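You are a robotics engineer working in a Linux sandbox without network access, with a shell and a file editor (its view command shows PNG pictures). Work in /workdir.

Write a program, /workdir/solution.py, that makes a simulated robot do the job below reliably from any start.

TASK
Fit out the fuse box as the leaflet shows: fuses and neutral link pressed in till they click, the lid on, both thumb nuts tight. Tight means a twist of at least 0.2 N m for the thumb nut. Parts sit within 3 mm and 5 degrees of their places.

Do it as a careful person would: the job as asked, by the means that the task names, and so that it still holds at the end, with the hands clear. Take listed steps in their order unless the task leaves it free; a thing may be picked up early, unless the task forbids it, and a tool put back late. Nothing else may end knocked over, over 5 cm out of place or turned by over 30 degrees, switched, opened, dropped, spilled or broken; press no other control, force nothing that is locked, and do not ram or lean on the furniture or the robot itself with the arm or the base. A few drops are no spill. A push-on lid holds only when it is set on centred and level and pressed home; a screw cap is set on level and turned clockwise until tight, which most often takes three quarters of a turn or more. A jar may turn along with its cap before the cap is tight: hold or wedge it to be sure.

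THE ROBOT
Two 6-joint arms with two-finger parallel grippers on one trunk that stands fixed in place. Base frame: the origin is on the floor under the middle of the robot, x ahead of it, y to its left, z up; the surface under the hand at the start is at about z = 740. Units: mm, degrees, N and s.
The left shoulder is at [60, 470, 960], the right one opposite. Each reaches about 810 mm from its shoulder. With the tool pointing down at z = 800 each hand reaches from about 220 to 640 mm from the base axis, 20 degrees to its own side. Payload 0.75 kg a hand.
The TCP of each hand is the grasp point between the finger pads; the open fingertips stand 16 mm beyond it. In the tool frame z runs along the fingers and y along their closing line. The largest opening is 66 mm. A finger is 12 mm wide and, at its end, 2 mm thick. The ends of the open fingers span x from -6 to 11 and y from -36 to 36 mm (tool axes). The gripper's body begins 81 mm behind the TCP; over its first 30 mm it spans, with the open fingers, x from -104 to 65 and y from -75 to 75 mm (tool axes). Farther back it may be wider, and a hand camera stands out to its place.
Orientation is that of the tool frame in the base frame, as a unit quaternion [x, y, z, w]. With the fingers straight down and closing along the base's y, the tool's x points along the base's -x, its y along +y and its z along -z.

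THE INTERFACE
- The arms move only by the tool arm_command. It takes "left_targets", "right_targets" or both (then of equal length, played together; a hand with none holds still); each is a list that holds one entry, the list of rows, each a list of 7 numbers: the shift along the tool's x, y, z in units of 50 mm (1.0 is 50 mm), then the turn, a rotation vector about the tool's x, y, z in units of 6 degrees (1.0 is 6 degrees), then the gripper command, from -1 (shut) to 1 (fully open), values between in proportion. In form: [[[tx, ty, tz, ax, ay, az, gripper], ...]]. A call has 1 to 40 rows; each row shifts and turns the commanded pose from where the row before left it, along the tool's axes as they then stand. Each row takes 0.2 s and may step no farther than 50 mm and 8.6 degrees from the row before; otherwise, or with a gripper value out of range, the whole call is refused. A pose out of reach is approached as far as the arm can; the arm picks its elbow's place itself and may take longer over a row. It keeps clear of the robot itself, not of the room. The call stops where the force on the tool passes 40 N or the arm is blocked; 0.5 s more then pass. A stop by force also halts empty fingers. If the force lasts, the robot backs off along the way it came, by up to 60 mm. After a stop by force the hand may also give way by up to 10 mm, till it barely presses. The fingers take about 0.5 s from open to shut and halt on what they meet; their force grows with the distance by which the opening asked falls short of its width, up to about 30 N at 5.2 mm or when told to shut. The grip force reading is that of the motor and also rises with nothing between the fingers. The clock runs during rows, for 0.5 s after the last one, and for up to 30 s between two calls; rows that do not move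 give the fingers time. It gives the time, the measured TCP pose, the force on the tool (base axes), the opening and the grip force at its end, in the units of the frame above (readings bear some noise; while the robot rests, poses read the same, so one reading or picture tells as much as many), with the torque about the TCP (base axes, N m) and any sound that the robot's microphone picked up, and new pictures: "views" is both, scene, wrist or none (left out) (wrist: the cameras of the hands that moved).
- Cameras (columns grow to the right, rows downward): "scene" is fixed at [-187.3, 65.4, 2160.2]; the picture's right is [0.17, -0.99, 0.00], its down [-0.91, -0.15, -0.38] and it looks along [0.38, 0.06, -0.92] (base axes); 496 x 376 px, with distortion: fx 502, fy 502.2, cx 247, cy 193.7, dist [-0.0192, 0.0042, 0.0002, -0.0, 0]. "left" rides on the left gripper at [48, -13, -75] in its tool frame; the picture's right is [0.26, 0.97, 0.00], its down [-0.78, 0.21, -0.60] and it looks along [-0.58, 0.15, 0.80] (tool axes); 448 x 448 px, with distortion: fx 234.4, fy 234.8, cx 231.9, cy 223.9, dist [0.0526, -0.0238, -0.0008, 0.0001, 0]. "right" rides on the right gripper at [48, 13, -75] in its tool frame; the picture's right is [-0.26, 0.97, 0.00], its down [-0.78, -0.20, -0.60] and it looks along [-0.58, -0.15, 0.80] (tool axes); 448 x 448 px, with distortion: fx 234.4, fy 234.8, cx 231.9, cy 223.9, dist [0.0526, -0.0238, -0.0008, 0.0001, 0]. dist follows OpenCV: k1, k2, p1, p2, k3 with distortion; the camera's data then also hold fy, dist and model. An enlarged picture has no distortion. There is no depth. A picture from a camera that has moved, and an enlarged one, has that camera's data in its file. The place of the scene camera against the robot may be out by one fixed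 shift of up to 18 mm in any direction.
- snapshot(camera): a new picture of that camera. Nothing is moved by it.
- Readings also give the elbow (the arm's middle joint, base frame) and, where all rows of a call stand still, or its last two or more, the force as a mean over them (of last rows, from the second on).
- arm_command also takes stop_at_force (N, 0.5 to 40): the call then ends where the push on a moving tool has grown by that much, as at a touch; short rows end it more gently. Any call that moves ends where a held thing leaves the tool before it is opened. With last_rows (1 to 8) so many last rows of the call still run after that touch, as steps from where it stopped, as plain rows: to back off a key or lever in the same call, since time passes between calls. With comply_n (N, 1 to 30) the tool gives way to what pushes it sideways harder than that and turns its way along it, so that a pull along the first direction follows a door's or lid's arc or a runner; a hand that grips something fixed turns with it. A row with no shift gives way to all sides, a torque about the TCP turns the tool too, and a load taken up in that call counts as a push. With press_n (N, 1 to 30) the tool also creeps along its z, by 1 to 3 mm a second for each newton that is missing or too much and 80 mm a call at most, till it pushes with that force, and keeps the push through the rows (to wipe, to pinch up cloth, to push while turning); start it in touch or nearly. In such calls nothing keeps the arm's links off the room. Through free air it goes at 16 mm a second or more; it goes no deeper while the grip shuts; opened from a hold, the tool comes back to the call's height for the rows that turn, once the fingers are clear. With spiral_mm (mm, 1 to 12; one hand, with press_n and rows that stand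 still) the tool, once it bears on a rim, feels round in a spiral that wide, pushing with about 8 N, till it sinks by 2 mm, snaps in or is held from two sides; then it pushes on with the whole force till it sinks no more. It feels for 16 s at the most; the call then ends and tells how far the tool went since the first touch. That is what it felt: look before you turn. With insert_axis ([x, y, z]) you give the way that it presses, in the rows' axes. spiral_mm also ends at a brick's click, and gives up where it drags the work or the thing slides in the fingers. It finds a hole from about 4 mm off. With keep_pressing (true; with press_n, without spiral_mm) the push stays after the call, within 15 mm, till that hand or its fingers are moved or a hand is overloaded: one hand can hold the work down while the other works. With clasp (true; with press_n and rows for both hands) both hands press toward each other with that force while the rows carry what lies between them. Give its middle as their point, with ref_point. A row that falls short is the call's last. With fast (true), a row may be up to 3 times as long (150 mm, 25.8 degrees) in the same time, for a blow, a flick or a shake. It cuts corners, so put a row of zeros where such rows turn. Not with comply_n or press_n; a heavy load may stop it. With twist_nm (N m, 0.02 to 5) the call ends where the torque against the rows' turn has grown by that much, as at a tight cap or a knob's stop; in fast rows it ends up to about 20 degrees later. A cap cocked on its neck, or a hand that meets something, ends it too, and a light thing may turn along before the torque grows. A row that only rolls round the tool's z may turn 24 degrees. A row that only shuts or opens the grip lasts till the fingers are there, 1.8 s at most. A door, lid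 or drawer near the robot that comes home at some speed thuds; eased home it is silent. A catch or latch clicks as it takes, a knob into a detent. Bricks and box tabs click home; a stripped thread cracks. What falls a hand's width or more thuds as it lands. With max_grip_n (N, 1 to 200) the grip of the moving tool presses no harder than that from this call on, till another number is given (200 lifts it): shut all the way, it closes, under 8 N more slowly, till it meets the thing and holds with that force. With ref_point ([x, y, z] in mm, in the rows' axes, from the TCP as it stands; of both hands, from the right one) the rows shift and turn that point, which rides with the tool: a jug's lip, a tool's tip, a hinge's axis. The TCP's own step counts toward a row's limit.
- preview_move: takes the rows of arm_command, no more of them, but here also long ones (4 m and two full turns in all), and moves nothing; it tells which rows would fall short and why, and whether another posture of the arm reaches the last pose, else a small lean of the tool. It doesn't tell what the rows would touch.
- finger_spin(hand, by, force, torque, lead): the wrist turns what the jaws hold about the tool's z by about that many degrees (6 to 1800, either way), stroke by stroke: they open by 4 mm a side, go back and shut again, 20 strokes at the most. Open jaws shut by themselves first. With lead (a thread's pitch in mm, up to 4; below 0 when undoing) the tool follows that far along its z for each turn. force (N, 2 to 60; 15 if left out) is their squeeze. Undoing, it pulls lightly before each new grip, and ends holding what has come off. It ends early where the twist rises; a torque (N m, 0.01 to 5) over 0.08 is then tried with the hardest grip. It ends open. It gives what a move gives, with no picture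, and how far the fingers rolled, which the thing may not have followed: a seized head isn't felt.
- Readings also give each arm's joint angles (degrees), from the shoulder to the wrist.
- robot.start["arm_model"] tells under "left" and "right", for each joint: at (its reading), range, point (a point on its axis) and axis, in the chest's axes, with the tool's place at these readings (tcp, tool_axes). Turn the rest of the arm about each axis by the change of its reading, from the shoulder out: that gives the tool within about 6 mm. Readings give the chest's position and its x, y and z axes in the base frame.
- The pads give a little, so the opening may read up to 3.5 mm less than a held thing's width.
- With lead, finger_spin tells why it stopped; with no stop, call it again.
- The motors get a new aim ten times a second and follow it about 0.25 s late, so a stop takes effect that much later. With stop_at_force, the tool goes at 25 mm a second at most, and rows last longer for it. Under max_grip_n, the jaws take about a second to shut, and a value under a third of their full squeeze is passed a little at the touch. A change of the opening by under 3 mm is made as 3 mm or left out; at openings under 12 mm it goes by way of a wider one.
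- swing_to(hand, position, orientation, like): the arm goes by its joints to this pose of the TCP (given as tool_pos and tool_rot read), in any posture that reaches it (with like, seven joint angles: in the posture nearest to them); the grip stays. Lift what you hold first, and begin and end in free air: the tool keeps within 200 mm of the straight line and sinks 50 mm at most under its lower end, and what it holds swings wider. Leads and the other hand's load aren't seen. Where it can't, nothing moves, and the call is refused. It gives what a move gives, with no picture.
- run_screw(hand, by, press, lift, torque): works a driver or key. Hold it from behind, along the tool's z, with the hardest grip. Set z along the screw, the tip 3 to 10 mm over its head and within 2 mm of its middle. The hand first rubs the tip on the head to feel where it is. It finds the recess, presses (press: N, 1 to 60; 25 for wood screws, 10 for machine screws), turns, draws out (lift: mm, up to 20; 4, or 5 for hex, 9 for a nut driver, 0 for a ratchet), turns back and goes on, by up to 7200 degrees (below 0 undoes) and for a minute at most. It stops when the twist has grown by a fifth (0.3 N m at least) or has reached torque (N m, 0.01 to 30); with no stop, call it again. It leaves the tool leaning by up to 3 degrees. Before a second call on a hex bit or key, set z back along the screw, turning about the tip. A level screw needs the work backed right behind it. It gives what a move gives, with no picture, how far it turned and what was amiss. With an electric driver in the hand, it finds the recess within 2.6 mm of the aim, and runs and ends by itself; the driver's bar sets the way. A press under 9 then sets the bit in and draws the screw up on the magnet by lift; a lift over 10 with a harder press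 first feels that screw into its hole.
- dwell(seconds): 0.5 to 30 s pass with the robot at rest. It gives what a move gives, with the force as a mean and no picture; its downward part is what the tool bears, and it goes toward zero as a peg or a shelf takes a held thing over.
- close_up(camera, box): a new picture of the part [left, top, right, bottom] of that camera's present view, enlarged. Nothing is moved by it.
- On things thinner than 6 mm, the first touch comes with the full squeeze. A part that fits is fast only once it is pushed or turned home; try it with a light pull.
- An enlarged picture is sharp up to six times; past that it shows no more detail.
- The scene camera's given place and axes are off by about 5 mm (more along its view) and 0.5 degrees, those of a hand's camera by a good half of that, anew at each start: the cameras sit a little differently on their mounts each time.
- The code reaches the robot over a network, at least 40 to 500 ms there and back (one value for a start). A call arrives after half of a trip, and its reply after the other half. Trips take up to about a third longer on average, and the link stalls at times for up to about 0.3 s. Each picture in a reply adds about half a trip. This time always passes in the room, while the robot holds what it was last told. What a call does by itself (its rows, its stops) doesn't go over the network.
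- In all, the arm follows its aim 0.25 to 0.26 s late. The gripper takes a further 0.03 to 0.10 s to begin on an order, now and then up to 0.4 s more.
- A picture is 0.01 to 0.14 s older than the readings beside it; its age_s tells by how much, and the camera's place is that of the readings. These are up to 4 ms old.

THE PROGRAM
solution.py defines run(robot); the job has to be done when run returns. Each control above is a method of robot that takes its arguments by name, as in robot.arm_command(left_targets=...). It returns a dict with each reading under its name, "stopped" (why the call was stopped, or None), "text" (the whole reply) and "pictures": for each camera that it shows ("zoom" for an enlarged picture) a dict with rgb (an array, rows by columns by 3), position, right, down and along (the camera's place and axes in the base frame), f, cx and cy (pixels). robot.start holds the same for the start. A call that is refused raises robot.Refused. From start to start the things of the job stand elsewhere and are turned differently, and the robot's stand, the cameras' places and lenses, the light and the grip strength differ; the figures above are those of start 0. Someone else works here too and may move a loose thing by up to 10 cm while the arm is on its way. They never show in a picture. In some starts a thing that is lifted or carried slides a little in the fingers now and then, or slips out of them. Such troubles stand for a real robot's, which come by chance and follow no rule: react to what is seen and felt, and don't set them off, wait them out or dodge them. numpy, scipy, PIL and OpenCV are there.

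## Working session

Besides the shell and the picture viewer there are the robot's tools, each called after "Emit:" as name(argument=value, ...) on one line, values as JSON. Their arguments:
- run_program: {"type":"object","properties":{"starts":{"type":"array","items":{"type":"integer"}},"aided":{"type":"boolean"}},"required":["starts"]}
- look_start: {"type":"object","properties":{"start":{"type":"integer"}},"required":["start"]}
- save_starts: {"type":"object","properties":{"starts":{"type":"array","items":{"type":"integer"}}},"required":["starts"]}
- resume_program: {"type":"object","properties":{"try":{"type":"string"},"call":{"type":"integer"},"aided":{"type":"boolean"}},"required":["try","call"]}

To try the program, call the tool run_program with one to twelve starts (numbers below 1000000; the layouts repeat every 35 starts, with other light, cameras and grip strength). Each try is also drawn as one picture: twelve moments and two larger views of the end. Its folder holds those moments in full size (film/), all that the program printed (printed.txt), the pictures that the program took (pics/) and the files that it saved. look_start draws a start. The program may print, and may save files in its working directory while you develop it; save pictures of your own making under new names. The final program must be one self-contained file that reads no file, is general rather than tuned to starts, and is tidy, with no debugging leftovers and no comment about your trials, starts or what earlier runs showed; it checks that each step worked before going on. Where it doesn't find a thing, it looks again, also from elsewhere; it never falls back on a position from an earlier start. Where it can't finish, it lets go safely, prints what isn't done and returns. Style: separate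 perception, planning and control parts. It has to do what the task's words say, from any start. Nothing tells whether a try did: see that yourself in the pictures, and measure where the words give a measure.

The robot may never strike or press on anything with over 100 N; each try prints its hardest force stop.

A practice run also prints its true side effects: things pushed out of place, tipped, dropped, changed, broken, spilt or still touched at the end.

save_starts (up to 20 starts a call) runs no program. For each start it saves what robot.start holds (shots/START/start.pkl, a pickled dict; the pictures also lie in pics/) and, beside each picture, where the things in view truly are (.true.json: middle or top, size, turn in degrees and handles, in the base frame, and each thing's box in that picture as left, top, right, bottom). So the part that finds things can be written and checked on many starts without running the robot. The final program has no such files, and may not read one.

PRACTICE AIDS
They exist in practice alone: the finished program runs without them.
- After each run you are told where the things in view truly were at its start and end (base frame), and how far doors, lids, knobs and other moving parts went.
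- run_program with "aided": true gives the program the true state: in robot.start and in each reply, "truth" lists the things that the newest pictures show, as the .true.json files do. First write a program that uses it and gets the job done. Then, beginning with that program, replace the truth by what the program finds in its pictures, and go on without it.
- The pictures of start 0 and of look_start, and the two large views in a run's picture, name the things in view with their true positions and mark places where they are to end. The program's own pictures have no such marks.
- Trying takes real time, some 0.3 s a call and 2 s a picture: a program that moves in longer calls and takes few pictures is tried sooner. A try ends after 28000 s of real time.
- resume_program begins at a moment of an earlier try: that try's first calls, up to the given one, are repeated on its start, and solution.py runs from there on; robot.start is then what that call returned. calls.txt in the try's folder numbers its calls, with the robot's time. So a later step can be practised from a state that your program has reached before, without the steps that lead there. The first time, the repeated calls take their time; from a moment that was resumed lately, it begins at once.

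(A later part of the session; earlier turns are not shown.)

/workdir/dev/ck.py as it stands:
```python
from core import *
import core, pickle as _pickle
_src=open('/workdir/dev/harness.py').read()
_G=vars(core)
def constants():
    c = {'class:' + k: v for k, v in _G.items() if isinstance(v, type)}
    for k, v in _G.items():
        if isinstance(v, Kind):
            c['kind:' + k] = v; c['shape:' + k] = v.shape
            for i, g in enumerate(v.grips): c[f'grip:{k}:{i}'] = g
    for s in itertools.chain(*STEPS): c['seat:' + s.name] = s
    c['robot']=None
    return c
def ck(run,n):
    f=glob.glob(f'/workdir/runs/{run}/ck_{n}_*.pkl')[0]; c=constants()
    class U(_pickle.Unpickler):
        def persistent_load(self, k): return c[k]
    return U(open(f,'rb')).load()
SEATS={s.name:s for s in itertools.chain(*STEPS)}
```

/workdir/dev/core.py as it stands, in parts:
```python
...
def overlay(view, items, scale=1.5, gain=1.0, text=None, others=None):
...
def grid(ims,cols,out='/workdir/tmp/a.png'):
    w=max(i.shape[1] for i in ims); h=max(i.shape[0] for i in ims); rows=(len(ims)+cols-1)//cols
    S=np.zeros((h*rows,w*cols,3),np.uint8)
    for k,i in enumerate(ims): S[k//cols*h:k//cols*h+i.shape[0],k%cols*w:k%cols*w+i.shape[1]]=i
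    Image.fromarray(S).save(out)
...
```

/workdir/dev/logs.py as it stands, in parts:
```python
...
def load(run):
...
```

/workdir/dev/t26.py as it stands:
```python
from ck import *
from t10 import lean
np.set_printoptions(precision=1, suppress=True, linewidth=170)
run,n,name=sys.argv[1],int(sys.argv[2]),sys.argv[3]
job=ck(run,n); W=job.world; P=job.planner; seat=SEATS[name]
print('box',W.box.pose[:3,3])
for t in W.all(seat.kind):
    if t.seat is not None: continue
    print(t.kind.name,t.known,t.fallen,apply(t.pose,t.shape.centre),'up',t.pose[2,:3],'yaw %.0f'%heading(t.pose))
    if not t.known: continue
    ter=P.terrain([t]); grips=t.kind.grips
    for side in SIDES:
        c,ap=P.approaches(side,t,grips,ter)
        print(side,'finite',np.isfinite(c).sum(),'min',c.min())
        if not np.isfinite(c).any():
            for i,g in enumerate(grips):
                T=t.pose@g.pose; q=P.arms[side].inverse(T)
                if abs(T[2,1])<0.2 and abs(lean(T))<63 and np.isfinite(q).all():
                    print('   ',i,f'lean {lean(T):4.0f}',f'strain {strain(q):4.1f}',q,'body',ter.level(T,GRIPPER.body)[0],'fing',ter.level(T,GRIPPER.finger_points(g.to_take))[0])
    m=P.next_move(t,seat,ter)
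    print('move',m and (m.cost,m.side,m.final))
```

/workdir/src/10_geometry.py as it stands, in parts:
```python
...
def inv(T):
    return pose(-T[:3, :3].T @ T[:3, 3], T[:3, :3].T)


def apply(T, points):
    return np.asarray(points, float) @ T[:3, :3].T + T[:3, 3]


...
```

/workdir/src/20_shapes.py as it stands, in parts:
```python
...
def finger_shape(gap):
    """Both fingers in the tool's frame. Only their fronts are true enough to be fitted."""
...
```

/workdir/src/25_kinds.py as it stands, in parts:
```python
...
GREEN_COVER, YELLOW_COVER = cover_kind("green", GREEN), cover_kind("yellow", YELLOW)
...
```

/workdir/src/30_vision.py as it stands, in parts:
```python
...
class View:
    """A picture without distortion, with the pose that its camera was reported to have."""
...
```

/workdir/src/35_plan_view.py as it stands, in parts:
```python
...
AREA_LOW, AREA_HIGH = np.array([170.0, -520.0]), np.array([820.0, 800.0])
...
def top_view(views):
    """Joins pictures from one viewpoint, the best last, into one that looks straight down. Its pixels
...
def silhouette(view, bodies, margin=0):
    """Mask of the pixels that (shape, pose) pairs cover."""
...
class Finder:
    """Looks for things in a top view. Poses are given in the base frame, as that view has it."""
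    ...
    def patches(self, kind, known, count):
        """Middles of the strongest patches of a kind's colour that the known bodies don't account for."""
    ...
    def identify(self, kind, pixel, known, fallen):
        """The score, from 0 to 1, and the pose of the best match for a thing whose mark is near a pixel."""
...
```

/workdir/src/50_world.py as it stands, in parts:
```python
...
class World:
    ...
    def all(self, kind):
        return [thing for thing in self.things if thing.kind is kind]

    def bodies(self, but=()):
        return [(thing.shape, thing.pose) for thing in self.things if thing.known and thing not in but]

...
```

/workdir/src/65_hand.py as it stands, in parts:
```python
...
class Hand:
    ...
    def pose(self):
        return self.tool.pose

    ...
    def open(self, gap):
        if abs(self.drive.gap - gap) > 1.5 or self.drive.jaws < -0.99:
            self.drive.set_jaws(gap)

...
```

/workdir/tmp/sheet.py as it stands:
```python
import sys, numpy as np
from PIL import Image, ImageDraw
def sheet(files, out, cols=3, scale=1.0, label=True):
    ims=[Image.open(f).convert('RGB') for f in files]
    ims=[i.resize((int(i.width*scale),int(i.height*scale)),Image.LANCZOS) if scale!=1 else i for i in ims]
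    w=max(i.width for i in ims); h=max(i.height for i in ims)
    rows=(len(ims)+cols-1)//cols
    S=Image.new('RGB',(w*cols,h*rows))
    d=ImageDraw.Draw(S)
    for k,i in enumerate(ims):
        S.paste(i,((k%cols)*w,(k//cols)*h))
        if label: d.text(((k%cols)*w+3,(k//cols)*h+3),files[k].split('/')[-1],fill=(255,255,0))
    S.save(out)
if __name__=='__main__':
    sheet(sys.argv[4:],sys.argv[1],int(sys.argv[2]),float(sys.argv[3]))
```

```bash
cd /workdir/dev; sleep 20; export OMP_NUM_THREADS=1; python3 t26.py 023_start18 32 'green cover' | head -50; python3 t26.py 023_start0 128 'far right grommet' | head -50
```

```text
box [378.  299.6 740.1]
green cover True False [203.5 620.1 751.9] up [-0.  0.  1.] yaw 116
left finite 0 min inf
    0 lean   50 strain  inf [-95.5  44.8 171.2 129.5  68.7 -36.2] body 0 fing 0
    1 lean  -50 strain  inf [-92.4  41.8 171.7 130.9  68.4 147. ] body 0 fing 0
    2 lean   40 strain  inf [-79.7  28.1 172.2 140.1  54.1 -20.2] body 0 fing 0
    3 lean  -40 strain  inf [-77.   25.1 172.  140.6  52.1 163.1] body 0 fing 0
    4 lean   30 strain  inf [-66.8  14.1 169.8 143.   33.   -4.7] body 0 fing 0
    5 lean  -30 strain  inf [-64.9  12.2 169.1 142.3  31.  178.5] body 0 fing 0
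    6 lean   20 strain  9.2 [-57.6   6.9 165.  130.8  13.8  18.2] body 0 fing 0
    7 lean  -20 strain 11.9 [ -56.2    6.3  163.9  127.1   12.5 -156.6] body 0 fing 0
    8 lean   10 strain  inf [-51.1   5.6 158.8  32.9   7.9 122.3] body 0 fing 0
    9 lean  -10 strain  inf [-50.2   5.8 157.5  28.6   8.6 -52.3] body 0 fing 0
    10 lean   -0 strain  5.0 [-46.6   7.8 151.9   0.   20.3 159.2] body 0 fing 0
    11 lean    0 strain  1.5 [-46.    8.5 150.6   0.   21.  -20.2] body 0 fing 0
    12 lean  -10 strain  inf [-43.5  12.1 144.7  -5.6  32.9 167.3] body 0 fing 0
    13 lean   10 strain  0.0 [-43.   13.  143.3  -5.4  33.3 -12.4] body 0 fing 0
    14 lean  -20 strain  inf [-41.1  17.6 137.4  -7.4  44.6 170.8] body 0 fing 0
    15 lean   20 strain  0.0 [-40.8  18.7 136.   -7.2  44.9  -9. ] body 1 fing 0
    16 lean  -30 strain  inf [-39.5  23.9 130.1  -8.2  55.6 172.8] body 1 fing 2
    17 lean   30 strain  0.0 [-39.2  25.1 128.7  -8.1  55.8  -7.1] body 0 fing 3
    18 lean  -40 strain  inf [-38.2  30.6 122.9  -8.7  66.2 174. ] body 0 fing 3
    19 lean   40 strain  0.0 [-38.   31.8 121.5  -8.5  66.2  -5.9] body 0 fing 3
    20 lean  -50 strain  inf [-37.3  37.5 115.8  -9.   76.2 174.7] body 0 fing 0
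    21 lean   50 strain  0.0 [-37.2  38.8 114.6  -8.9  76.2  -5.2] body 0 fing 0
    22 lean   50 strain  0.0 [  0.2  30.6 147.1 -62.3  51.   -2.7] body 0 fing 2
    23 lean  -50 strain  inf [ -0.9  29.1 147.8 -62.8  51.4 176.4] body 0 fing 1
    24 lean   40 strain  0.0 [ -6.4  22.9 150.5 -63.7  42.6  -9.2] body 0 fing 0
    25 lean  -40 strain  inf [ -7.8  21.5 151.1 -64.2  42.8 169.6] body 0 fing 0
    26 lean   30 strain  0.1 [-14.7  16.1 152.9 -62.1  33.7 -19.7] body 0 fing 0
    27 lean  -30 strain  3.3 [-16.4  15.  153.2 -62.5  33.8 158.7] body 0 fing 0
    28 lean   20 strain  0.8 [-24.5  11.  153.9 -53.5  25.2 -37.9] body 0 fing 0
    29 lean  -20 strain  1.4 [-26.5  10.3 153.9 -53.5  25.2 140. ] body 0 fing 0
    30 lean   10 strain  2.1 [-35.1   8.2 153.4 -31.   19.4 -69.9] body 0 fing 0
    31 lean  -10 strain  2.0 [-37.1   7.9 153.1 -30.6  19.5 107.7] body 0 fing 0
    32 lean   -0 strain  1.7 [ -45.4    8.   151.5    0.    20.5 -109.6] body 0 fing 0
    33 lean    0 strain  1.6 [-47.2   8.3 151.    0.   20.8  68.6] body 0 fing 0
    34 lean  -10 strain  0.6 [ -54.6   10.3  148.4   19.2   27.5 -136.3] body 0 fing 0
    35 lean   10 strain  0.2 [-56.1  10.9 147.7  18.8  27.8  42.6] body 0 fing 0
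    36 lean  -20 strain  1.8 [ -62.2   14.4  144.3   27.5   36.6 -150.7] body 0 fing 0
    37 lean   20 strain  0.0 [-63.4  15.4 143.5  26.9  36.7  28.5] body 0 fing 0
    38 lean  -30 strain  3.2 [ -68.2   19.9  139.7   30.8   46.1 -159. ] body 0 fing 0
    39 lean   30 strain  0.0 [-69.2  21.  138.7  30.3  46.1  20.5] body 0 fing 0
    40 lean  -40 strain  inf [ -72.8   26.2  134.5   32.2   55.4 -164.1] body 0 fing 0
    41 lean   40 strain  0.0 [-73.5  27.4 133.5  31.7  55.3  15.5] body 0 fing 0
    42 lean  -50 strain  inf [ -76.3   33.   129.2   32.7   64.5 -167.5] body 0 fing 0
    43 lean   50 strain  0.0 [-76.8  34.3 128.1  32.3  64.3  12.2] body 0 fing 0
    44 lean   50 strain  0.0 [  3.4  30.7 145.8 -58.3  51.8  -3.9] body 0 fing 3
    45 lean  -50 strain  inf [  2.4  29.2 146.6 -58.8  52.1 175.3] body 0 fing 3
    46 lean   40 strain  0.0 [ -2.8  23.1 149.5 -59.5  43.3  -9.9] body 0 fing 2
box [416.7 247.6 740.1]
narrow grommet True True [192.   39.1 748.8] up [0. 1. 0.] yaw 144
left finite 0 min inf
    64 lean  -50 strain  0.9 [  52.8   39.1  112.8   81.5   48.  -142.6] body 0 fing 0
    65 lean   50 strain  0.1 [ 52.2  39.9 112.9  81.7  48.1  36.2] body 0 fing 0
    74 lean    0 strain  0.0 [ 73.3  37.   94.6  -0.   48.4 -53. ] body 0 fing 0
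    75 lean   -0 strain  0.0 [ 72.6  36.4  95.8  -0.   47.8 126.3] body 0 fing 0
    76 lean  -40 strain  0.0 [  56.5   35.6  111.8   69.5   40.1 -128.2] body 0 fing 0
    77 lean   40 strain  0.0 [ 55.8  36.1 112.1  70.   40.2  50.3] body 0 fing 0
    78 lean  -45 strain  0.4 [  54.5   37.2  112.5   76.1   43.8 -136.1] body 0 fing 0
    79 lean   45 strain  0.0 [ 53.8  37.8 112.7  76.5  43.9  42.6] body 0 fing 0
    86 lean   50 strain  0.9 [  90.6   36.5  123.  -107.2   40.6  -26. ] body 0 fing 0
    87 lean  -50 strain  2.9 [  89.9   35.6  122.6 -106.6   40.1  152.4] body 0 fing 0
    88 lean   40 strain  0.4 [ 87.1  32.8 120.5 -92.1  29.9 -44.4] body 0 fing 0
    89 lean  -40 strain  0.5 [ 86.4  32.3 119.8 -90.7  29.5 133.3] body 0 fing 0
    90 lean   30 strain  0.8 [ 83.4  31.  116.3 -63.6  24.1 -75.5] body 0 fing 0
    91 lean  -30 strain  0.7 [ 82.7  30.9 115.4 -61.7  24.3 101.7] body 0 fing 0
    92 lean   20 strain  0.3 [  79.8   31.1  110.7  -31.3   26.9 -109.8] body 0 fing 0
    93 lean  -20 strain  0.2 [ 79.1  31.3 109.5 -30.2  27.5  68.3] body 0 fing 0
    94 lean   10 strain  0.1 [  76.4   32.9  103.9  -11.    36.  -131.5] body 0 fing 0
    95 lean  -10 strain  0.0 [ 75.8  33.4 102.5 -10.6  36.8  47.6] body 0 fing 0
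    96 lean   -0 strain  0.9 [  73.3   36.3   95.9   -0.    47.8 -143. ] body 0 fing 0
    97 lean    0 strain  0.0 [72.7 37.1 94.4 -0.  48.6 36.5] body 0 fing 0
    98 lean  -10 strain  1.6 [  70.6   41.1   87.     6.5   60.4 -149.3] body 0 fing 0
    99 lean   10 strain  0.0 [70.1 42.1 85.2  6.3 61.2 30.4] body 0 fing 0
    100 lean  -20 strain  2.1 [  68.3   47.    77.    10.9   73.4 -152.8] body 0 fing 0
    101 lean   20 strain  0.0 [67.9 48.3 75.  10.7 74.2 27.1] body 0 fing 0
    102 lean  -30 strain  2.7 [  66.3   54.2   65.7   14.5   86.8 -154.2] body 0 fing 0
    103 lean   30 strain  0.7 [66.  55.7 63.4 14.4 87.6 25.7] body 0 fing 0
    104 lean  -40 strain  6.1 [  64.7   62.8   52.4   18.2  100.7 -154. ] body 0 fing 0
    105 lean   40 strain  5.1 [ 64.5  64.6  49.6  18.1 101.7  26.1] body 0 fing 0
    106 lean  -50 strain  inf [  63.5   74.1   34.3   23.   116.4 -151. ] body 0 fing 0
    107 lean   50 strain  inf [ 63.3  77.   29.4  23.3 118.3  29.7] body 0 fing 0
    108 lean   45 strain  0.6 [  88.9   34.4  121.9 -101.1   34.9  -33.9] body 0 fing 0
    109 lean  -45 strain  1.6 [  88.2   33.7  121.4 -100.1   34.4  144.2] body 0 fing 0
    110 lean  -45 strain  inf [  64.1   67.9   44.4   20.3  108.1 -153. ] body 0 fing 0
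    111 lean   45 strain  inf [ 63.9  70.   41.   20.3 109.4  27.3] body 0 fing 0
right finite 0 min inf
    74 lean    0 strain  3.0 [  75.6   48.1   72.1    0.    59.8 -158.1] body 0 fing 0
    75 lean   -0 strain  0.0 [75.3 49.4 69.6  0.  61.  21.6] body 0 fing 0
    88 lean   40 strain  inf [ 88.3  72.5  33.3 -32.3  98.2 -53.2] body 0 fing 0
    89 lean  -40 strain  inf [ 87.8  70.5  36.4 -32.4  97.  127.1] body 0 fing 0
    90 lean   30 strain  4.8 [ 85.8  63.6  47.  -25.1  86.7 -52.6] body 0 fing 0
    91 lean  -30 strain  3.9 [ 85.3  62.3  49.  -25.3  85.9 127.3] body 0 fing 0
    92 lean   20 strain  1.2 [ 82.8  57.2  56.7 -17.9  76.8 -55.1] body 0 fing 0
    93 lean  -20 strain  0.9 [ 82.3  56.2  58.3 -18.   76.1 124.5] body 0 fing 0
    94 lean   10 strain  0.1 [ 79.5  52.4  64.3  -9.7  68.  -60.2] body 0 fing 0
    95 lean  -10 strain  0.1 [ 78.8  51.6  65.6  -9.8  67.4 119.3] body 0 fing 0
    96 lean   -0 strain  0.0 [ 75.8  49.   70.4   0.   60.6 -67.9] body 0 fing 0
    97 lean    0 strain  0.0 [ 75.1  48.5  71.4   0.   60.1 111.4] body 0 fing 0
```

```bash
cd /workdir; python3 - <<'EOF'
import json
for s in range(20):
    d=json.load(open(f'shots/{s}/pics/000_scene.true.json'))
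    th=d if isinstance(d,list) else d.get('things',d)
    if s==0: print(th[0])
    out=[]
    for t in th:
        c=t.get('centre') or t.get('top')
        if c and (c[0]<250 or c[1]>560 or c[1]<-250 or c[0]>600): out.append(f"{t['name']}({c[0]:.0f},{c[1]:.0f},{t.get('yaw')})")
    print(s,len(th),' '.join(out))
EOF
grep -v "rows" runs/023_start18/dev.txt | sed -n 1,80p | cut -c1-150 | grep -n "green\|sweep\|peer"; ls runs/023_start18/pics | head -40
```

```text
{'name': 'wide grommet', 'centre': [249.0, 221.0, 753.0], 'size': [54.0, 18.0, 26.0], 'yaw': 95.0, 'tilt': 0, 'foot_top_z': [740.0, 765.0], 'box': [205, 233, 224, 243]}
0 16 wide grommet(249,221,95.0) narrow grommet(240,114,-75.0) terminal cover(346,-277,-4.0) terminal cover(243,390,118.0) box lid(548,611,-94.0) leaflet(714,134,-91.0)
1 15 terminal cover(245,411,66.0) blade fuse(348,-428,36.0) neutral link(256,-300,-110.0) thumb nut(499,-258,-149.0)
2 16 narrow grommet(248,61,96.0) terminal cover(463,-305,-35.0) box lid(552,580,95.0) thumb nut(634,-179,-176.0) leaflet(718,87,-95.0)
3 16 box lid(545,621,99.0) blade fuse(632,-60,-70.0) leaflet(702,251,-89.0)
4 15 terminal cover(360,-289,-71.0) blade fuse(243,-272,-39.0) blade fuse(546,-254,113.0)
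5 16 terminal cover(433,-268,107.0) blade fuse(336,-411,-47.0) neutral link(329,-298,-122.0) thumb nut(695,-321,95.0) thumb nut(451,-404,-42.0) leaflet(729,100,-87.0)
6 16 box lid(462,614,3.0) leaflet(703,170,-83.0)
7 15 terminal cover(454,-272,119.0) neutral link(283,-305,172.0)
8 15 blade fuse(249,3,-139.0) neutral link(618,-210,-79.0) thumb nut(579,-279,91.0) thumb nut(448,-277,-80.0)
9 16 blade fuse(669,-144,-152.0) neutral link(249,169,96.0) thumb nut(231,44,161.0) leaflet(722,157,-88.0)
10 16 blade fuse(300,-268,131.0) neutral link(465,-296,-61.0) leaflet(738,200,-95.0)
11 15 terminal cover(326,-295,8.0) terminal cover(229,323,101.0) neutral link(589,-357,-112.0) thumb nut(350,-370,-172.0) thumb nut(521,-262,12.0)
12 16 wide grommet(248,-57,-37.0) blade fuse(287,-391,-14.0) neutral link(409,-326,147.0) thumb nut(543,-282,62.0) thumb nut(521,-354,178.0) leaflet(716,58,-99.0)
13 15 thumb nut(617,-144,-19.0) thumb nut(610,136,86.0)
14 16 box lid(466,593,56.0) thumb nut(647,-60,-149.0) leaflet(740,332,-97.0)
15 15 blade fuse(425,-301,134.0) blade fuse(239,25,-30.0) thumb nut(246,-182,-172.0)
16 15 narrow grommet(241,103,-109.0) blade fuse(438,-351,116.0) neutral link(295,-341,2.0) thumb nut(616,-302,-108.0) thumb nut(352,-345,86.0)
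17 16 leaflet(746,105,-89.0)
18 16 wide grommet(229,389,72.0) terminal cover(216,588,-64.0) box lid(392,581,-92.0) blade fuse(229,246,129.0) leaflet(652,424,-84.0)
19 15 wide grommet(628,265,-113.0) box lid(479,614,125.0) thumb nut(625,187,112.0)
62:  28   126s   sweep
64:  28   126s   peer left
66:  31   137s   SPOT green cover#3 [203.5 620.1 751.9] up [-0.  0.  1.] yaw 116
67:  32   140s TROUBLE no way to bring a green cover to its seat
000_left.json
000_left.png
000_right.json
000_right.png
000_scene.json
000_scene.png
007_scene.json
007_scene.png
008_zoom.json
008_zoom.png
009_zoom.json
009_zoom.png
010_zoom.json
010_zoom.png
011_zoom.json
011_zoom.png
012_zoom.json
012_zoom.png
013_zoom.json
013_zoom.png
018_right.json
018_right.png
023_right.json
023_right.png
029_left.json
029_left.png
033_left.json
033_left.png
037_left.json
037_left.png
041_left.json
041_left.png
046_scene.json
046_scene.png
047_zoom.json
047_zoom.png
048_zoom.json
048_zoom.png
049_zoom.json
049_zoom.png
```

```bash
cd /workdir; python3 tmp/sheet.py tmp/a.png 3 1 runs/023_start18/pics/000_scene.png runs/023_start18/pics/007_scene.png runs/023_start18/pics/041_left.png; sed -n 55,70p runs/023_start18/dev.txt | cut -c1-170
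```

```text
  25   114s       see  thumb nut#8        sup 0.71 n 124 d [ 0.5 -0.4 -0.9 -0.1  0.2  0.2]
  25   114s       see  fuse#11            sup 0.71 n 642 d [-1.  -0.9 -0.3  0.  -0.1  0.3]
  25   115s       see  narrow grommet#13  sup 0.74 n 260 d [-0.3 -0.  -0.5 -0.1  0.   0.1]
  25   115s       see  narrow grommet#14  sup 0.73 n 234 d [ 0.6  0.1 -0.4 -0.  -0.  -0.1]
  27   124s     l rows 34 at [363.3 303.3 973.9] miss [0.2 0.7 0.5 0.1 0.  0.1] F [ 2.4 -2.6 -0.7] gap 21.1  
  28   125s       see  fingers            sup 0.49 n 287 d [-0.1  0.1  0.3 -0.2 -0.1 -0.1]
  28   125s       see  fuse box#2         sup 0.69 n 900 d [ 1.7  1.7  0.3  0.3 -0.3 -0. ]
  28   125s       see  yellow cover#4     sup 0.87 n  63 d [ 0.1  0.4 -1.   0.1 -0.  -0.1]
  28   125s       see  neutral link#6     sup 0.78 n 359 d [-0.3 -0.6 -1.4  0.4 -0.  -0.7]
  28   125s       see  thumb nut#7        sup 0.73 n  91 d [ 0.5  0.1 -0.3 -0.  -0.1  0. ]
  28   125s       see  thumb nut#8        sup 0.72 n 118 d [ 0.3 -0.  -0.9 -0.1  0.2  0. ]
  28   126s       see  fuse#9             sup 0.59 n 376 d [ 0.2 -0.1 -0.1  0.  -0.   0. ]
  28   126s       see  wide grommet#12    sup 0.88 n 286 d [-0.9  0.  -0.8 -0.1 -0.1  0.1]
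  28   126s       see  narrow grommet#13  sup 0.72 n 428 d [-0.5  0.2 -0.1 -0.   0.1  0.2]
  28   126s       see  narrow grommet#14  sup 0.72 n 117 d [-0.1  0.6 -0.3 -0.  -0.1 -0.1]
  28   126s   sweep
```

View /workdir/tmp/a.png

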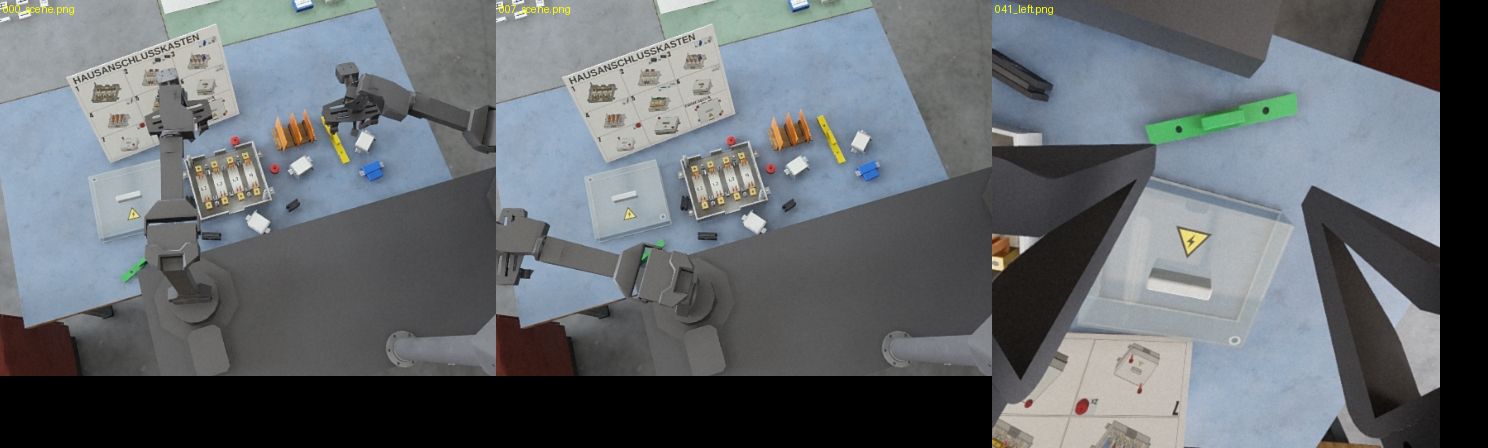

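```bash
cd /workdir; cat dev/t25.py; cat dev/core.py; cat dev/logs.py; cat src/30_vision.py
```

```text
"""Finder scores in hand views taken from afar: each thing removed in turn. true = found within 15 mm"""
from ck import *
import time
for run in sys.argv[1:]:
    n0=min(int(f.split('ck_')[1].split('_')[0]) for f in glob.glob(f'/workdir/runs/{run}/ck_*'))
    job=ck(run,n0); W=job.world; L=load(run); out=[]
    for k,name,kw,r in L:
        if k<n0 and name=='snapshot' and kw['camera']!='scene':
            note=[a for kk,nm,a,_ in L if kk==k and nm=='note:match'][-1]
            v=View(pic(r['pictures'][kw['camera']])); v.pose=note['camera']; T,g=note['tools'][kw['camera']]
            fing=(finger_shape(g),T); v.hidden=silhouette(v,[(fing[0],inv(v.pose)@T)],8); top=top_view([v]); F=Finder(top)
            for th in W.things:
                if not th.kind.grips or th.kind is PARTITION or not th.known: continue
                px=top.project(apply(inv(top.pose)@th.pose,th.shape.centre)).astype(int); vis=top.shows(px) and top.covered[px[1],px[0]]
                known=[(s,F.into@P) for s,P in W.bodies([th])+[fing]]
                res=[F.identify(th.kind,p,known,False) for p in F.patches(th.kind,known,3)]
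                tr=[s for s,P in res if P is not None and np.linalg.norm(apply(top.pose@P,th.shape.centre)-apply(th.pose,th.shape.centre))<20]
                fa=[s for s,P in res if P is not None and np.linalg.norm(apply(top.pose@P,th.shape.centre)-apply(th.pose,th.shape.centre))>=20]
                if vis: out.append(('T',th.kind.name.split()[-1],max(tr,default=0),int(np.linalg.norm(th.pose[:3,3]-v.pose[:3,3]))))
                out.append(('F',th.kind.name.split()[-1],max(fa,default=0),0))
    for nm in sorted({o[1] for o in out}):
        print(run[-7:],nm,'T',' '.join(f'{o[2]:.2f}/{o[3]}' for o in out if o[:2]==('T',nm)),'| F max %.2f'%max(o[2] for o in out if o[:2]==('F',nm)),flush=True)
import glob, sys, os
sys.path.insert(0,'/workdir/dev')
for _f in sorted(glob.glob('/workdir/src/*.py')):
    exec(compile(open(_f).read(), _f, 'exec'))
from logs import load, pic
import json, pickle
from PIL import Image
np.set_printoptions(precision=2, suppress=True, linewidth=170)
def ldpic(f):
    f=f[:-4] if f.endswith('.png') else f
    if not f.startswith('/'): 
        r,n=f.split('/'); f=sorted(glob.glob(f'/workdir/runs/{r}*/pics/{n}*.png'))[0][:-4]
    z=json.load(open(f+'.json')); z['rgb']=np.array(Image.open(f+'.png').convert('RGB')); return z
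def overlay(view, items, scale=1.5, gain=1.0, text=None, others=None):
    im=cv2.resize(np.clip(view.rgb*float(gain),0,255).astype(np.uint8),None,fx=scale,fy=scale,interpolation=cv2.INTER_CUBIC)
    for k,(shape,T) in enumerate(items):
        o=Outline(view,shape,T,items[:k]+items[k+1:]+list(others or []),3000)
        if not len(o): continue
        _,px,ac=o.place(T); off,q=o.measure(T,3)
        for p,a,e,qq in zip(px,ac,off,q):
            p=(p+0.5)*scale-0.5
            cv2.circle(im,(int(p[0]*16),int(p[1]*16)),12,(0,255,0) if abs(e)<1.5 and qq>0.3 else (255,0,255),-1,cv2.LINE_AA,4)
    if text: cv2.putText(im,text,(4,16),0,0.5,(255,255,0),1,cv2.LINE_AA)
    return im
def grid(ims,cols,out='/workdir/tmp/a.png'):
    w=max(i.shape[1] for i in ims); h=max(i.shape[0] for i in ims); rows=(len(ims)+cols-1)//cols
    S=np.zeros((h*rows,w*cols,3),np.uint8)
    for k,i in enumerate(ims): S[k//cols*h:k//cols*h+i.shape[0],k%cols*w:k%cols*w+i.shape[1]]=i
    Image.fromarray(S).save(out)
def bundle(make, p, free, obs, poses, priors=None, reaches=(6,4,3,2,2), psig=3.0, known_ground=True, verbose=True):
    """obs: list of dict(view, g=pose index, arg=make argument, others, pre=fixed transform before pose, post=after). priors: {g:(T,cov)}"""
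    from scipy.spatial import cKDTree
    p=dict(p); poses=list(poses); n=len(free); p0=dict(p); priors=priors or {}
    for reach in reaches:
        cache={}
        blocks=[]
        for ob in obs:
            arg=ob.get('arg'); mk=(lambda q:make(q)) if arg is None else (lambda q:make(q,arg))
            if arg not in cache:
                sh=mk(p); Ds=[]
                for k in free:
                    a=mk({**p,k:p[k]+0.02})
                    d,ix=cKDTree(np.c_[a.sample,a.first+a.second]).query(np.c_[sh.sample,sh.first+sh.second])
                    D=a.sample[ix]-sh.sample; D-=np.sum(D*sh.tangent,1)[:,None]*sh.tangent; D[np.linalg.norm(D,axis=1)>0.3]=0; Ds.append(D)
                cache[arg]=sh,Ds
            sh,Ds=cache[arg]; v=ob['view']; pre=ob.get('pre',np.eye(4)); T=pre@poses[ob['g']]
            o=Outline(v,sh,T,ob.get('others',()),4000,known_ground)
            if len(o)<8: continue
            off,q=o.measure(T,reach*ob.get('rs',1)); J=o.jacobian(T)@reframe(pre[:3,:3]); _,px,ac=o.place(T)
            Jp=np.array([np.sum((v.project(apply(T,o.point+D[o.index]))-px)*ac,1)/0.02 for D in Ds]).reshape(n,len(o)).T
            blocks.append((ob['g'],off,q*o.weight*ob.get('w',1),J,Jp,ob.get('rs',1)))
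        m=n+6*len(poses); x=np.zeros(m)
        for sc in (reach,0.5*reach,0.35*reach,0.35*reach):
            H=np.diag(np.r_[np.full(n,1/psig**2),np.tile(np.repeat(1/np.square([30,10.]),3),len(poses))]); g=np.zeros(m)
            g[:n]=np.array([p0[k]-p[k] for k in free])/psig**2
            for i,(T0,cov) in priors.items():
                ix=n+6*i+np.arange(6); I=np.linalg.inv(cov); H[np.ix_(ix,ix)]+=I; g[ix]-=I@between(T0,poses[i])
            for i,off,w,J,Jp,rs in blocks:
                ix=np.r_[np.arange(n),n+6*i+np.arange(6)]; A=np.c_[Jp,J]
                w=w/(1+((off-A@x[ix])/sc/rs)**2)**2
                H[np.ix_(ix,ix)]+=A.T*w@A; g[ix]+=A.T@(w*off)
            x=np.linalg.solve(H,g)
        for j,k in enumerate(free): p[k]+=x[j]
        poses=[nudge(T,x[n+6*i:n+6*i+6]) for i,T in enumerate(poses)]
    sd=np.sqrt(np.diag(np.linalg.inv(H)))[:n]
    if verbose: print(', '.join(f'{k}={p[k]:.2f}'+(f'(±{s:.1f})' if s>0.15 else '') for k,s in zip(free,sd)))
    return p,poses
def tool(r,side): return pose(r[side+'_tool_pos'],Rotation.from_quat(r[side+'_tool_rot']).as_matrix())
import pickle, cv2, glob, numpy as np
def load(run):
    if not run.startswith('/'):
        run = (glob.glob(f'/workdir/runs/{run}') or sorted(glob.glob(f'/workdir/runs/{run}*')))[-1]
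    out=[]
    with open(run+'/log.pkl','rb') as f:
        while True:
            try: out.append(pickle.load(f))
            except EOFError: break
    return out
def pic(p):
    p=dict(p)
    if p['rgb'].ndim<3: p['rgb']=cv2.imdecode(p['rgb'],1)[...,::-1].copy()
    return p


# =====================================================================================
# Perception, first layer: fitting the edges of a known shape to a picture.
# Poses in this layer are given in the camera's frame (x right, y down, z along).
# =====================================================================================

TABLE_COLOUR = np.array([100.0, 122.0, 148.0])
DARK_FLOOR = 14.0
VEIL = 2.3  # how much a clear lid weakens the contrasts behind it
SHARED_ERROR = 0.35  # the part of an edge point's variance that all points of its edge have in common


class View:
    """A picture without distortion, with the pose that its camera was reported to have."""

    def __init__(self, picture):
        rgb = np.ascontiguousarray(picture["rgb"])
        self.f = float(picture["f"])
        self.middle = np.array([picture["cx"], picture["cy"]]) - 0.5
        if picture.get("dist") is not None:
            lens = np.array([[self.f, 0, self.middle[0]], [0, picture["fy"], self.middle[1]], [0, 0, 1]])
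            ideal = lens.copy()
            ideal[1, 1] = self.f
            maps = cv2.initUndistortRectifyMap(lens, np.array(picture["dist"], float), None, ideal,
                                               rgb.shape[1::-1], cv2.CV_32FC1)
            rgb = cv2.remap(rgb, *maps, cv2.INTER_CUBIC, borderMode=cv2.BORDER_REPLICATE)
        self.rgb = rgb
        self.size = np.array(rgb.shape[1::-1])
        axes = np.c_[picture["right"], picture["down"], picture["along"]]
        self.pose = pose(picture["position"], Rotation.from_matrix(axes).as_matrix())
        self.hidden = np.zeros(rgb.shape[:2], bool)
        self._blurred = {}

    def project(self, points):
        return points[..., :2] / np.maximum(points[..., 2:], 1.0) * self.f + self.middle

    def rays(self, pixels):
        pixels = np.asarray(pixels, float)
        return np.concatenate([(pixels - self.middle) / self.f, np.ones(pixels.shape[:-1] + (1,))], axis=-1)

    def shows(self, pixels, margin=3):
        return np.all((pixels >= margin) & (pixels < self.size - margin), axis=-1)

    def blurred(self, sigma):
        if sigma not in self._blurred:
            self._blurred[sigma] = cv2.GaussianBlur(self.rgb.astype(np.float32), (0, 0), sigma)
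        return self._blurred[sigma]

    def colours(self, pixels, sigma=0.7):
        """Colours at a two-dimensional array of pixels."""
        return cv2.remap(self.blurred(sigma), pixels.astype(np.float32), None, cv2.INTER_LINEAR,
                         borderMode=cv2.BORDER_REPLICATE)


def cast(view, bodies, pixels):
    """What the rays through pixels meet first among (shape, pose) pairs: depth, normal, colour, body, and
    whether it is veiled. They pass through the clear solids of all but the first."""
    rays = view.rays(pixels)
    depth, veil = np.full((2, len(rays)), np.inf)
    normal = np.zeros((len(rays), 3))
    colour = np.tile(TABLE_COLOUR, (len(rays), 1))
    owner = np.full(len(rays), -1)
    for index, (shape, T) in enumerate(bodies):
        origin, local = inv(T)[:3, 3], rays @ T[:3, :3]
        aim = shape.centre - origin
        near = np.flatnonzero(np.linalg.norm(np.cross(unit(local), aim), axis=1) < shape.radius)
        for solid in shape.solids if len(near) else ():
            corners = apply(T, solid.points)
            if corners[:, 2].max() < 1:
                continue
            chosen = near
            if corners[:, 2].min() > 1:
                outline = view.project(corners)
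                chosen = near[np.all((pixels[near] >= outline.min(axis=0))
                                     & (pixels[near] <= outline.max(axis=0)), axis=1)]
                if not len(chosen):
                    continue
            slope = local[chosen] @ solid.planes[:, :3].T
            slope[np.abs(slope) < 1e-12] = 1e-12
            reach = -(solid.planes[:, :3] @ origin + solid.planes[:, 3]) / slope
            entries = np.where(slope < 0, reach, -np.inf)
            enter, leave = entries.max(axis=1), np.where(slope > 0, reach, np.inf).min(axis=1)
            hit = (enter < leave) & (enter > 0) & (enter < depth[chosen])
            rows = chosen[hit]
            if solid.clear and index > 0:
                veil[rows] = enter[hit]
                continue
            depth[rows], colour[rows], owner[rows] = enter[hit], solid.colour, index
            normal[rows] = solid.planes[entries[hit].argmax(axis=1), :3] @ T[:3, :3].T
    return depth, normal, colour, owner, veil < depth


class Outline:
    """The edge points of a shape that a camera should see, with the contrast expected across each."""

    def __init__(self, view, shape, T, others=(), limit=900, known_ground=True):
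        points = apply(T, shape.sample)
        first = np.sum(shape.first @ T[:3, :3].T * points, axis=1) < 0
        second = np.sum(shape.second @ T[:3, :3].T * points, axis=1) < 0
        sharp = np.sum(shape.first * shape.second, axis=1) < 0.85
        keep = ((first != second) | (first & sharp)) & (points[:, 2] > 15) & view.shows(view.project(points))
        index = np.flatnonzero(keep)
        if len(index) > 2 * limit:
            index = index[np.linspace(0, len(index) - 1, 2 * limit).astype(int)]
        self.view, self.point, self.tangent = view, shape.sample[index], shape.tangent[index]
        points, pixels, across = self.place(T)
        depth, normal, colour, owner, veiled = (
            a.reshape(3, len(index), *a.shape[1:]) for a in
            cast(view, [(shape, T), *others], np.vstack([pixels, pixels - 1.2 * across, pixels + 1.2 * across])))
        self.contrast = np.log(colour[2] + DARK_FLOOR) - np.log(colour[1] + DARK_FLOOR)
        crease = np.linalg.norm(normal[2] - normal[1], axis=1) > 0.5
        change = np.abs(self.contrast).max(axis=1) > 0.02
        in_front = (owner[1:] > 0) & (depth[1:] < points[:, 2] - 0.5)
        seen = (depth[0] > points[:, 2] - 0.4) & (crease | change) & ~in_front.any(axis=0)
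        open_ground = (owner[1:] < 0).any(axis=0)
        if not known_ground:
            self.contrast[open_ground] = 0
        self.weight = shape.weight[index] * np.where(change | open_ground, 1.0, 0.35)
        chosen = np.flatnonzero(seen)
        if len(chosen) > limit:
            chosen = chosen[np.linspace(0, len(chosen) - 1, limit).astype(int)]
        self.index = index[chosen]
        self.point, self.tangent = self.point[chosen], self.tangent[chosen]
        self.contrast, self.weight = self.contrast[chosen], self.weight[chosen]
        self.gain = np.where(veiled[0, chosen], VEIL, 1.0)

    def __len__(self):
        return len(self.point)

    def place(self, T):
        """The points in the camera's frame, their pixels and the picture's direction across the edge."""
        points = apply(T, self.point)
        pixels = self.view.project(points)
        along = unit(self.view.project(points + 0.1 * self.tangent @ T[:3, :3].T) - pixels)
        return points, pixels, along[:, ::-1] * (1, -1)

    def jacobian(self, T):
        """How far each point moves across its edge, in pixels, for a nudge of the shape."""
        points, _, across = self.place(T)
        slope = np.c_[across, -np.sum(across * points[:, :2], axis=1) / points[:, 2]] * self.view.f / points[:, 2:]
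        return np.c_[slope, np.cross(points - T[:3, 3], slope) * RAD]

    def likeness(self, steps):
        """From 0 to 1: how well colour steps (points by candidates by 3) agree with the expected ones."""
        def split(v):
            grey = v.mean(axis=-1, keepdims=True)
            return np.concatenate([grey, 1.3 * (v - grey)], axis=-1)

        steps, wanted = split(steps * self.gain[:, None, None]), split(self.contrast)[:, None]
        size, wanted_size = np.linalg.norm(steps, axis=-1), np.linalg.norm(wanted, axis=-1)
        agreement = np.sum(steps * wanted, axis=-1) / np.maximum(size * wanted_size, 1e-6)
        trust = np.clip((wanted_size - 0.25) / 0.45, 0, 1)
        needed = 0.1 + 0.15 * wanted_size
        return size ** 2 / (size ** 2 + needed ** 2) * (1 - trust + trust * np.clip(agreement + 0.15, 0, 1))

    def measure(self, T, reach):
        """For each point the offset to the best edge within reach pixels, and that edge's quality."""
        _, pixels, across = self.place(T)
        span = int(np.ceil(reach)) + 3
        offsets = np.arange(-span, span + 1)
        line = pixels[:, None] + offsets[None, :, None] * across[:, None]
        along = (across[:, ::-1] * (1, -1))[:, None]
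        profile = sum(self.view.colours(line + k * along) for k in (-2, -1, 0, 1, 2)) / 5
        logs = np.log(profile + DARK_FLOOR)
        likeness = self.likeness(logs[:, 4:] - logs[:, :-4])
        slope = np.linalg.norm(profile[:, 2:] - profile[:, :-2], axis=2)
        before, here, after = slope[:, :-2], slope[:, 1:-1], slope[:, 2:]
        peak = (here >= before) & (here > after)
        where = offsets[2:-2] + 0.5 * (before - after) / np.minimum(before - 2 * here + after, -1e-6)
        where = np.where(peak, where, offsets[2:-2])
        quality = likeness * peak * self.view.shows(line[:, 2:-2], 1)
        best = np.argmax(quality * np.exp(-0.5 * (where / (0.7 * reach)) ** 2), axis=1)
        rows = np.arange(len(best))
        return where[rows, best], quality[rows, best]

    def support(self, T, tolerance=1.5):
        """The share of the outline that the picture confirms."""
        if len(self) < 8:
            return 0.0
        offset, quality = self.measure(T, 2 * tolerance)
        return float(np.average(quality * np.exp(-0.5 * (offset / tolerance) ** 2), weights=self.weight))

    def vote(self, T, moves, sigma):
        """Coarse support for each of many sets of pixel moves (sets by points by 2)."""
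        _, pixels, across = self.place(T)
        pixels = (pixels + moves).transpose(1, 0, 2)
        step = (1.3 * sigma * across)[:, None]
        steps = (np.log(self.view.colours(pixels + step, sigma) + DARK_FLOOR)
                 - np.log(self.view.colours(pixels - step, sigma) + DARK_FLOOR))
        return self.weight @ (self.likeness(steps) * self.view.shows(pixels, 0)) / self.weight.sum()


class Fit:
    """A fitted pose with the number of edge points in sight and the share of them that is confirmed.
    The picture's own say about a nudge from that pose is given as information and pull. Its merit is
    its support, less something for having strayed from the guess."""

    def __init__(self, T, count, support=0.0, information=np.zeros((6, 6)), pull=np.zeros(6), strayed=0.0):
        self.pose, self.count, self.support, self.information, self.pull = T, count, support, information, pull
        self.merit = support - min(0.008 * strayed, 0.12)


def refine(view, shape, T, guess, covariance, others=(), reaches=(7, 5, 4, 3, 2.5, 2), known_ground=True):
    """Pulls the shape's edges onto the picture's, from pose T, held to a guess of the given covariance."""
    prior = np.linalg.inv(covariance)
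    for count, reach in enumerate(reaches):
        if count % 2 == 0:
            outline = Outline(view, shape, T, others, known_ground=known_ground)
            if len(outline) < 8:
                return Fit(T, len(outline))
        offset, quality = outline.measure(T, reach)
        J, strayed = outline.jacobian(T), between(guess, T)
        edge = shape.edge[outline.index]
        share = outline.weight / (1 + SHARED_ERROR * np.bincount(edge, quality)[edge])
        base = quality * share * min(2.0, 150 / share.sum())
        step = np.zeros(6)
        for scale in (reach, 0.5 * reach, 0.3 * reach, 0.3 * reach):
            weight = base / (1 + ((offset - J @ step) / scale) ** 2) ** 2 / max(1.0, 0.4 * reach) ** 2
            information = J.T * weight @ J
            step = np.linalg.solve(information + prior, J.T @ (weight * offset) - prior @ strayed)
        T = nudge(T, step)
    return Fit(T, len(outline), outline.support(T), information, J.T @ (weight * (offset - J @ step)),
               (strayed + step) @ prior @ (strayed + step))


def search(view, shape, guess, covariance, others=(), known_ground=True, keep=3):
    """Finds a shape near a guess: tries many poses that the covariance allows, then refines the best few."""
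    rng = np.random.default_rng(0)
    outline = Outline(view, shape, guess, others, 160, known_ground)
    if len(outline) < 8:
        return Fit(guess, len(outline))
    root = np.linalg.cholesky(covariance)
    pixels = outline.place(guess)[1]

    def score(draws, sigma):
        nudges = draws @ root.T
        turns = Rotation.from_rotvec(nudges[:, 3:], degrees=True).as_matrix()
        points = (outline.point @ guess[:3, :3].T) @ turns.transpose(0, 2, 1) + (guess[:3, 3] + nudges[:, :3])[:, None]
        return outline.vote(guess, view.project(points) - pixels, sigma) - 0.002 * np.sum(draws ** 2, axis=1)

    moves = outline.jacobian(guess) @ root
    gains, modes = np.linalg.eigh(moves.T @ moves / len(moves))
    gains = np.sqrt(np.maximum(gains, 1e-9))
    starts = [guess]
    if gains.max() > 1.5:
        sigma = float(np.clip(np.round(gains.max() / 5), 2, 5))
        draws = np.vstack([np.zeros(6), rng.normal(size=(2500, 6)) * np.where(gains > sigma, 1.3, 0.3) @ modes.T])
        for grain in (sigma, max(2.0, sigma - 2)):
            leaders = draws[np.argsort(-score(draws, grain))[:40]]
            jitter = rng.normal(size=(40, 25, 6)) * np.minimum(0.6, 0.8 * grain / gains) @ modes.T
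            draws = np.vstack([leaders, (leaders[:, None] + jitter).reshape(-1, 6)])
        draws, starts = draws[np.argsort(-score(draws, 2.0))], []
        while len(draws) and len(starts) < keep:
            starts.append(nudge(guess, root @ draws[0]))
            draws = draws[np.linalg.norm((draws - draws[0]) @ modes * gains, axis=1) > 4]
    fits = [refine(view, shape, T, guess, covariance, others, known_ground=known_ground) for T in starts]
    most = max(1, *(fit.count for fit in fits))
    return max(fits, key=lambda fit: fit.merit - fit.support * max(0.0, 0.8 - fit.count / most))
```

```bash
cd /workdir/dev; cat > t27.py <<'EOF'
from ck import *
run='023_start18'; job=ck(run,32); W=job.world; L=load(run)
th=W.all(GREEN_COVER)[0]
k,name,kw,r=[x for x in L if x[1]=='snapshot' and x[0]==31][0]
note=[a for kk,nm,a,_ in L if kk==k and nm=='note:match'][-1]
v=View(pic(r['pictures'][kw['camera']])); v.pose=note['camera']; T,g=note['tools'][kw['camera']]
print([ (t['name'],t['centre'],t['yaw']) for t in r.get('truth',[]) if 'cover' in t['name']])
fing=(finger_shape(g),T); v.hidden=silhouette(v,[(fing[0],inv(v.pose)@T)],8); top=top_view([v]); F=Finder(top)
known=[(s,F.into@P) for s,P in W.bodies([th])+[fing]]
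items=[]
for p in F.patches(th.kind,known,3):
    s,P=F.identify(th.kind,p,known,False); print(p,AREA_HIGH[::-1]-p,s,P is not None and apply(top.pose@P,th.shape.centre))
    items.append((th.shape,P))
im=overlay(top,items[:1],1.0); 
grid([im[350:,:500],overlay(v,[(th.shape,inv(v.pose)@th.pose)],1.2)],2)
EOF
python3 t27.py
```

```text
[('terminal cover', [415.0, -51.0, 752.0], 6.0), ('terminal cover', [216.0, 588.0, 752.0], -64.0)]
[173.5 645.5] [626.5 174.5] 0.4713038184313096 [203.44 620.15 751.84]
```

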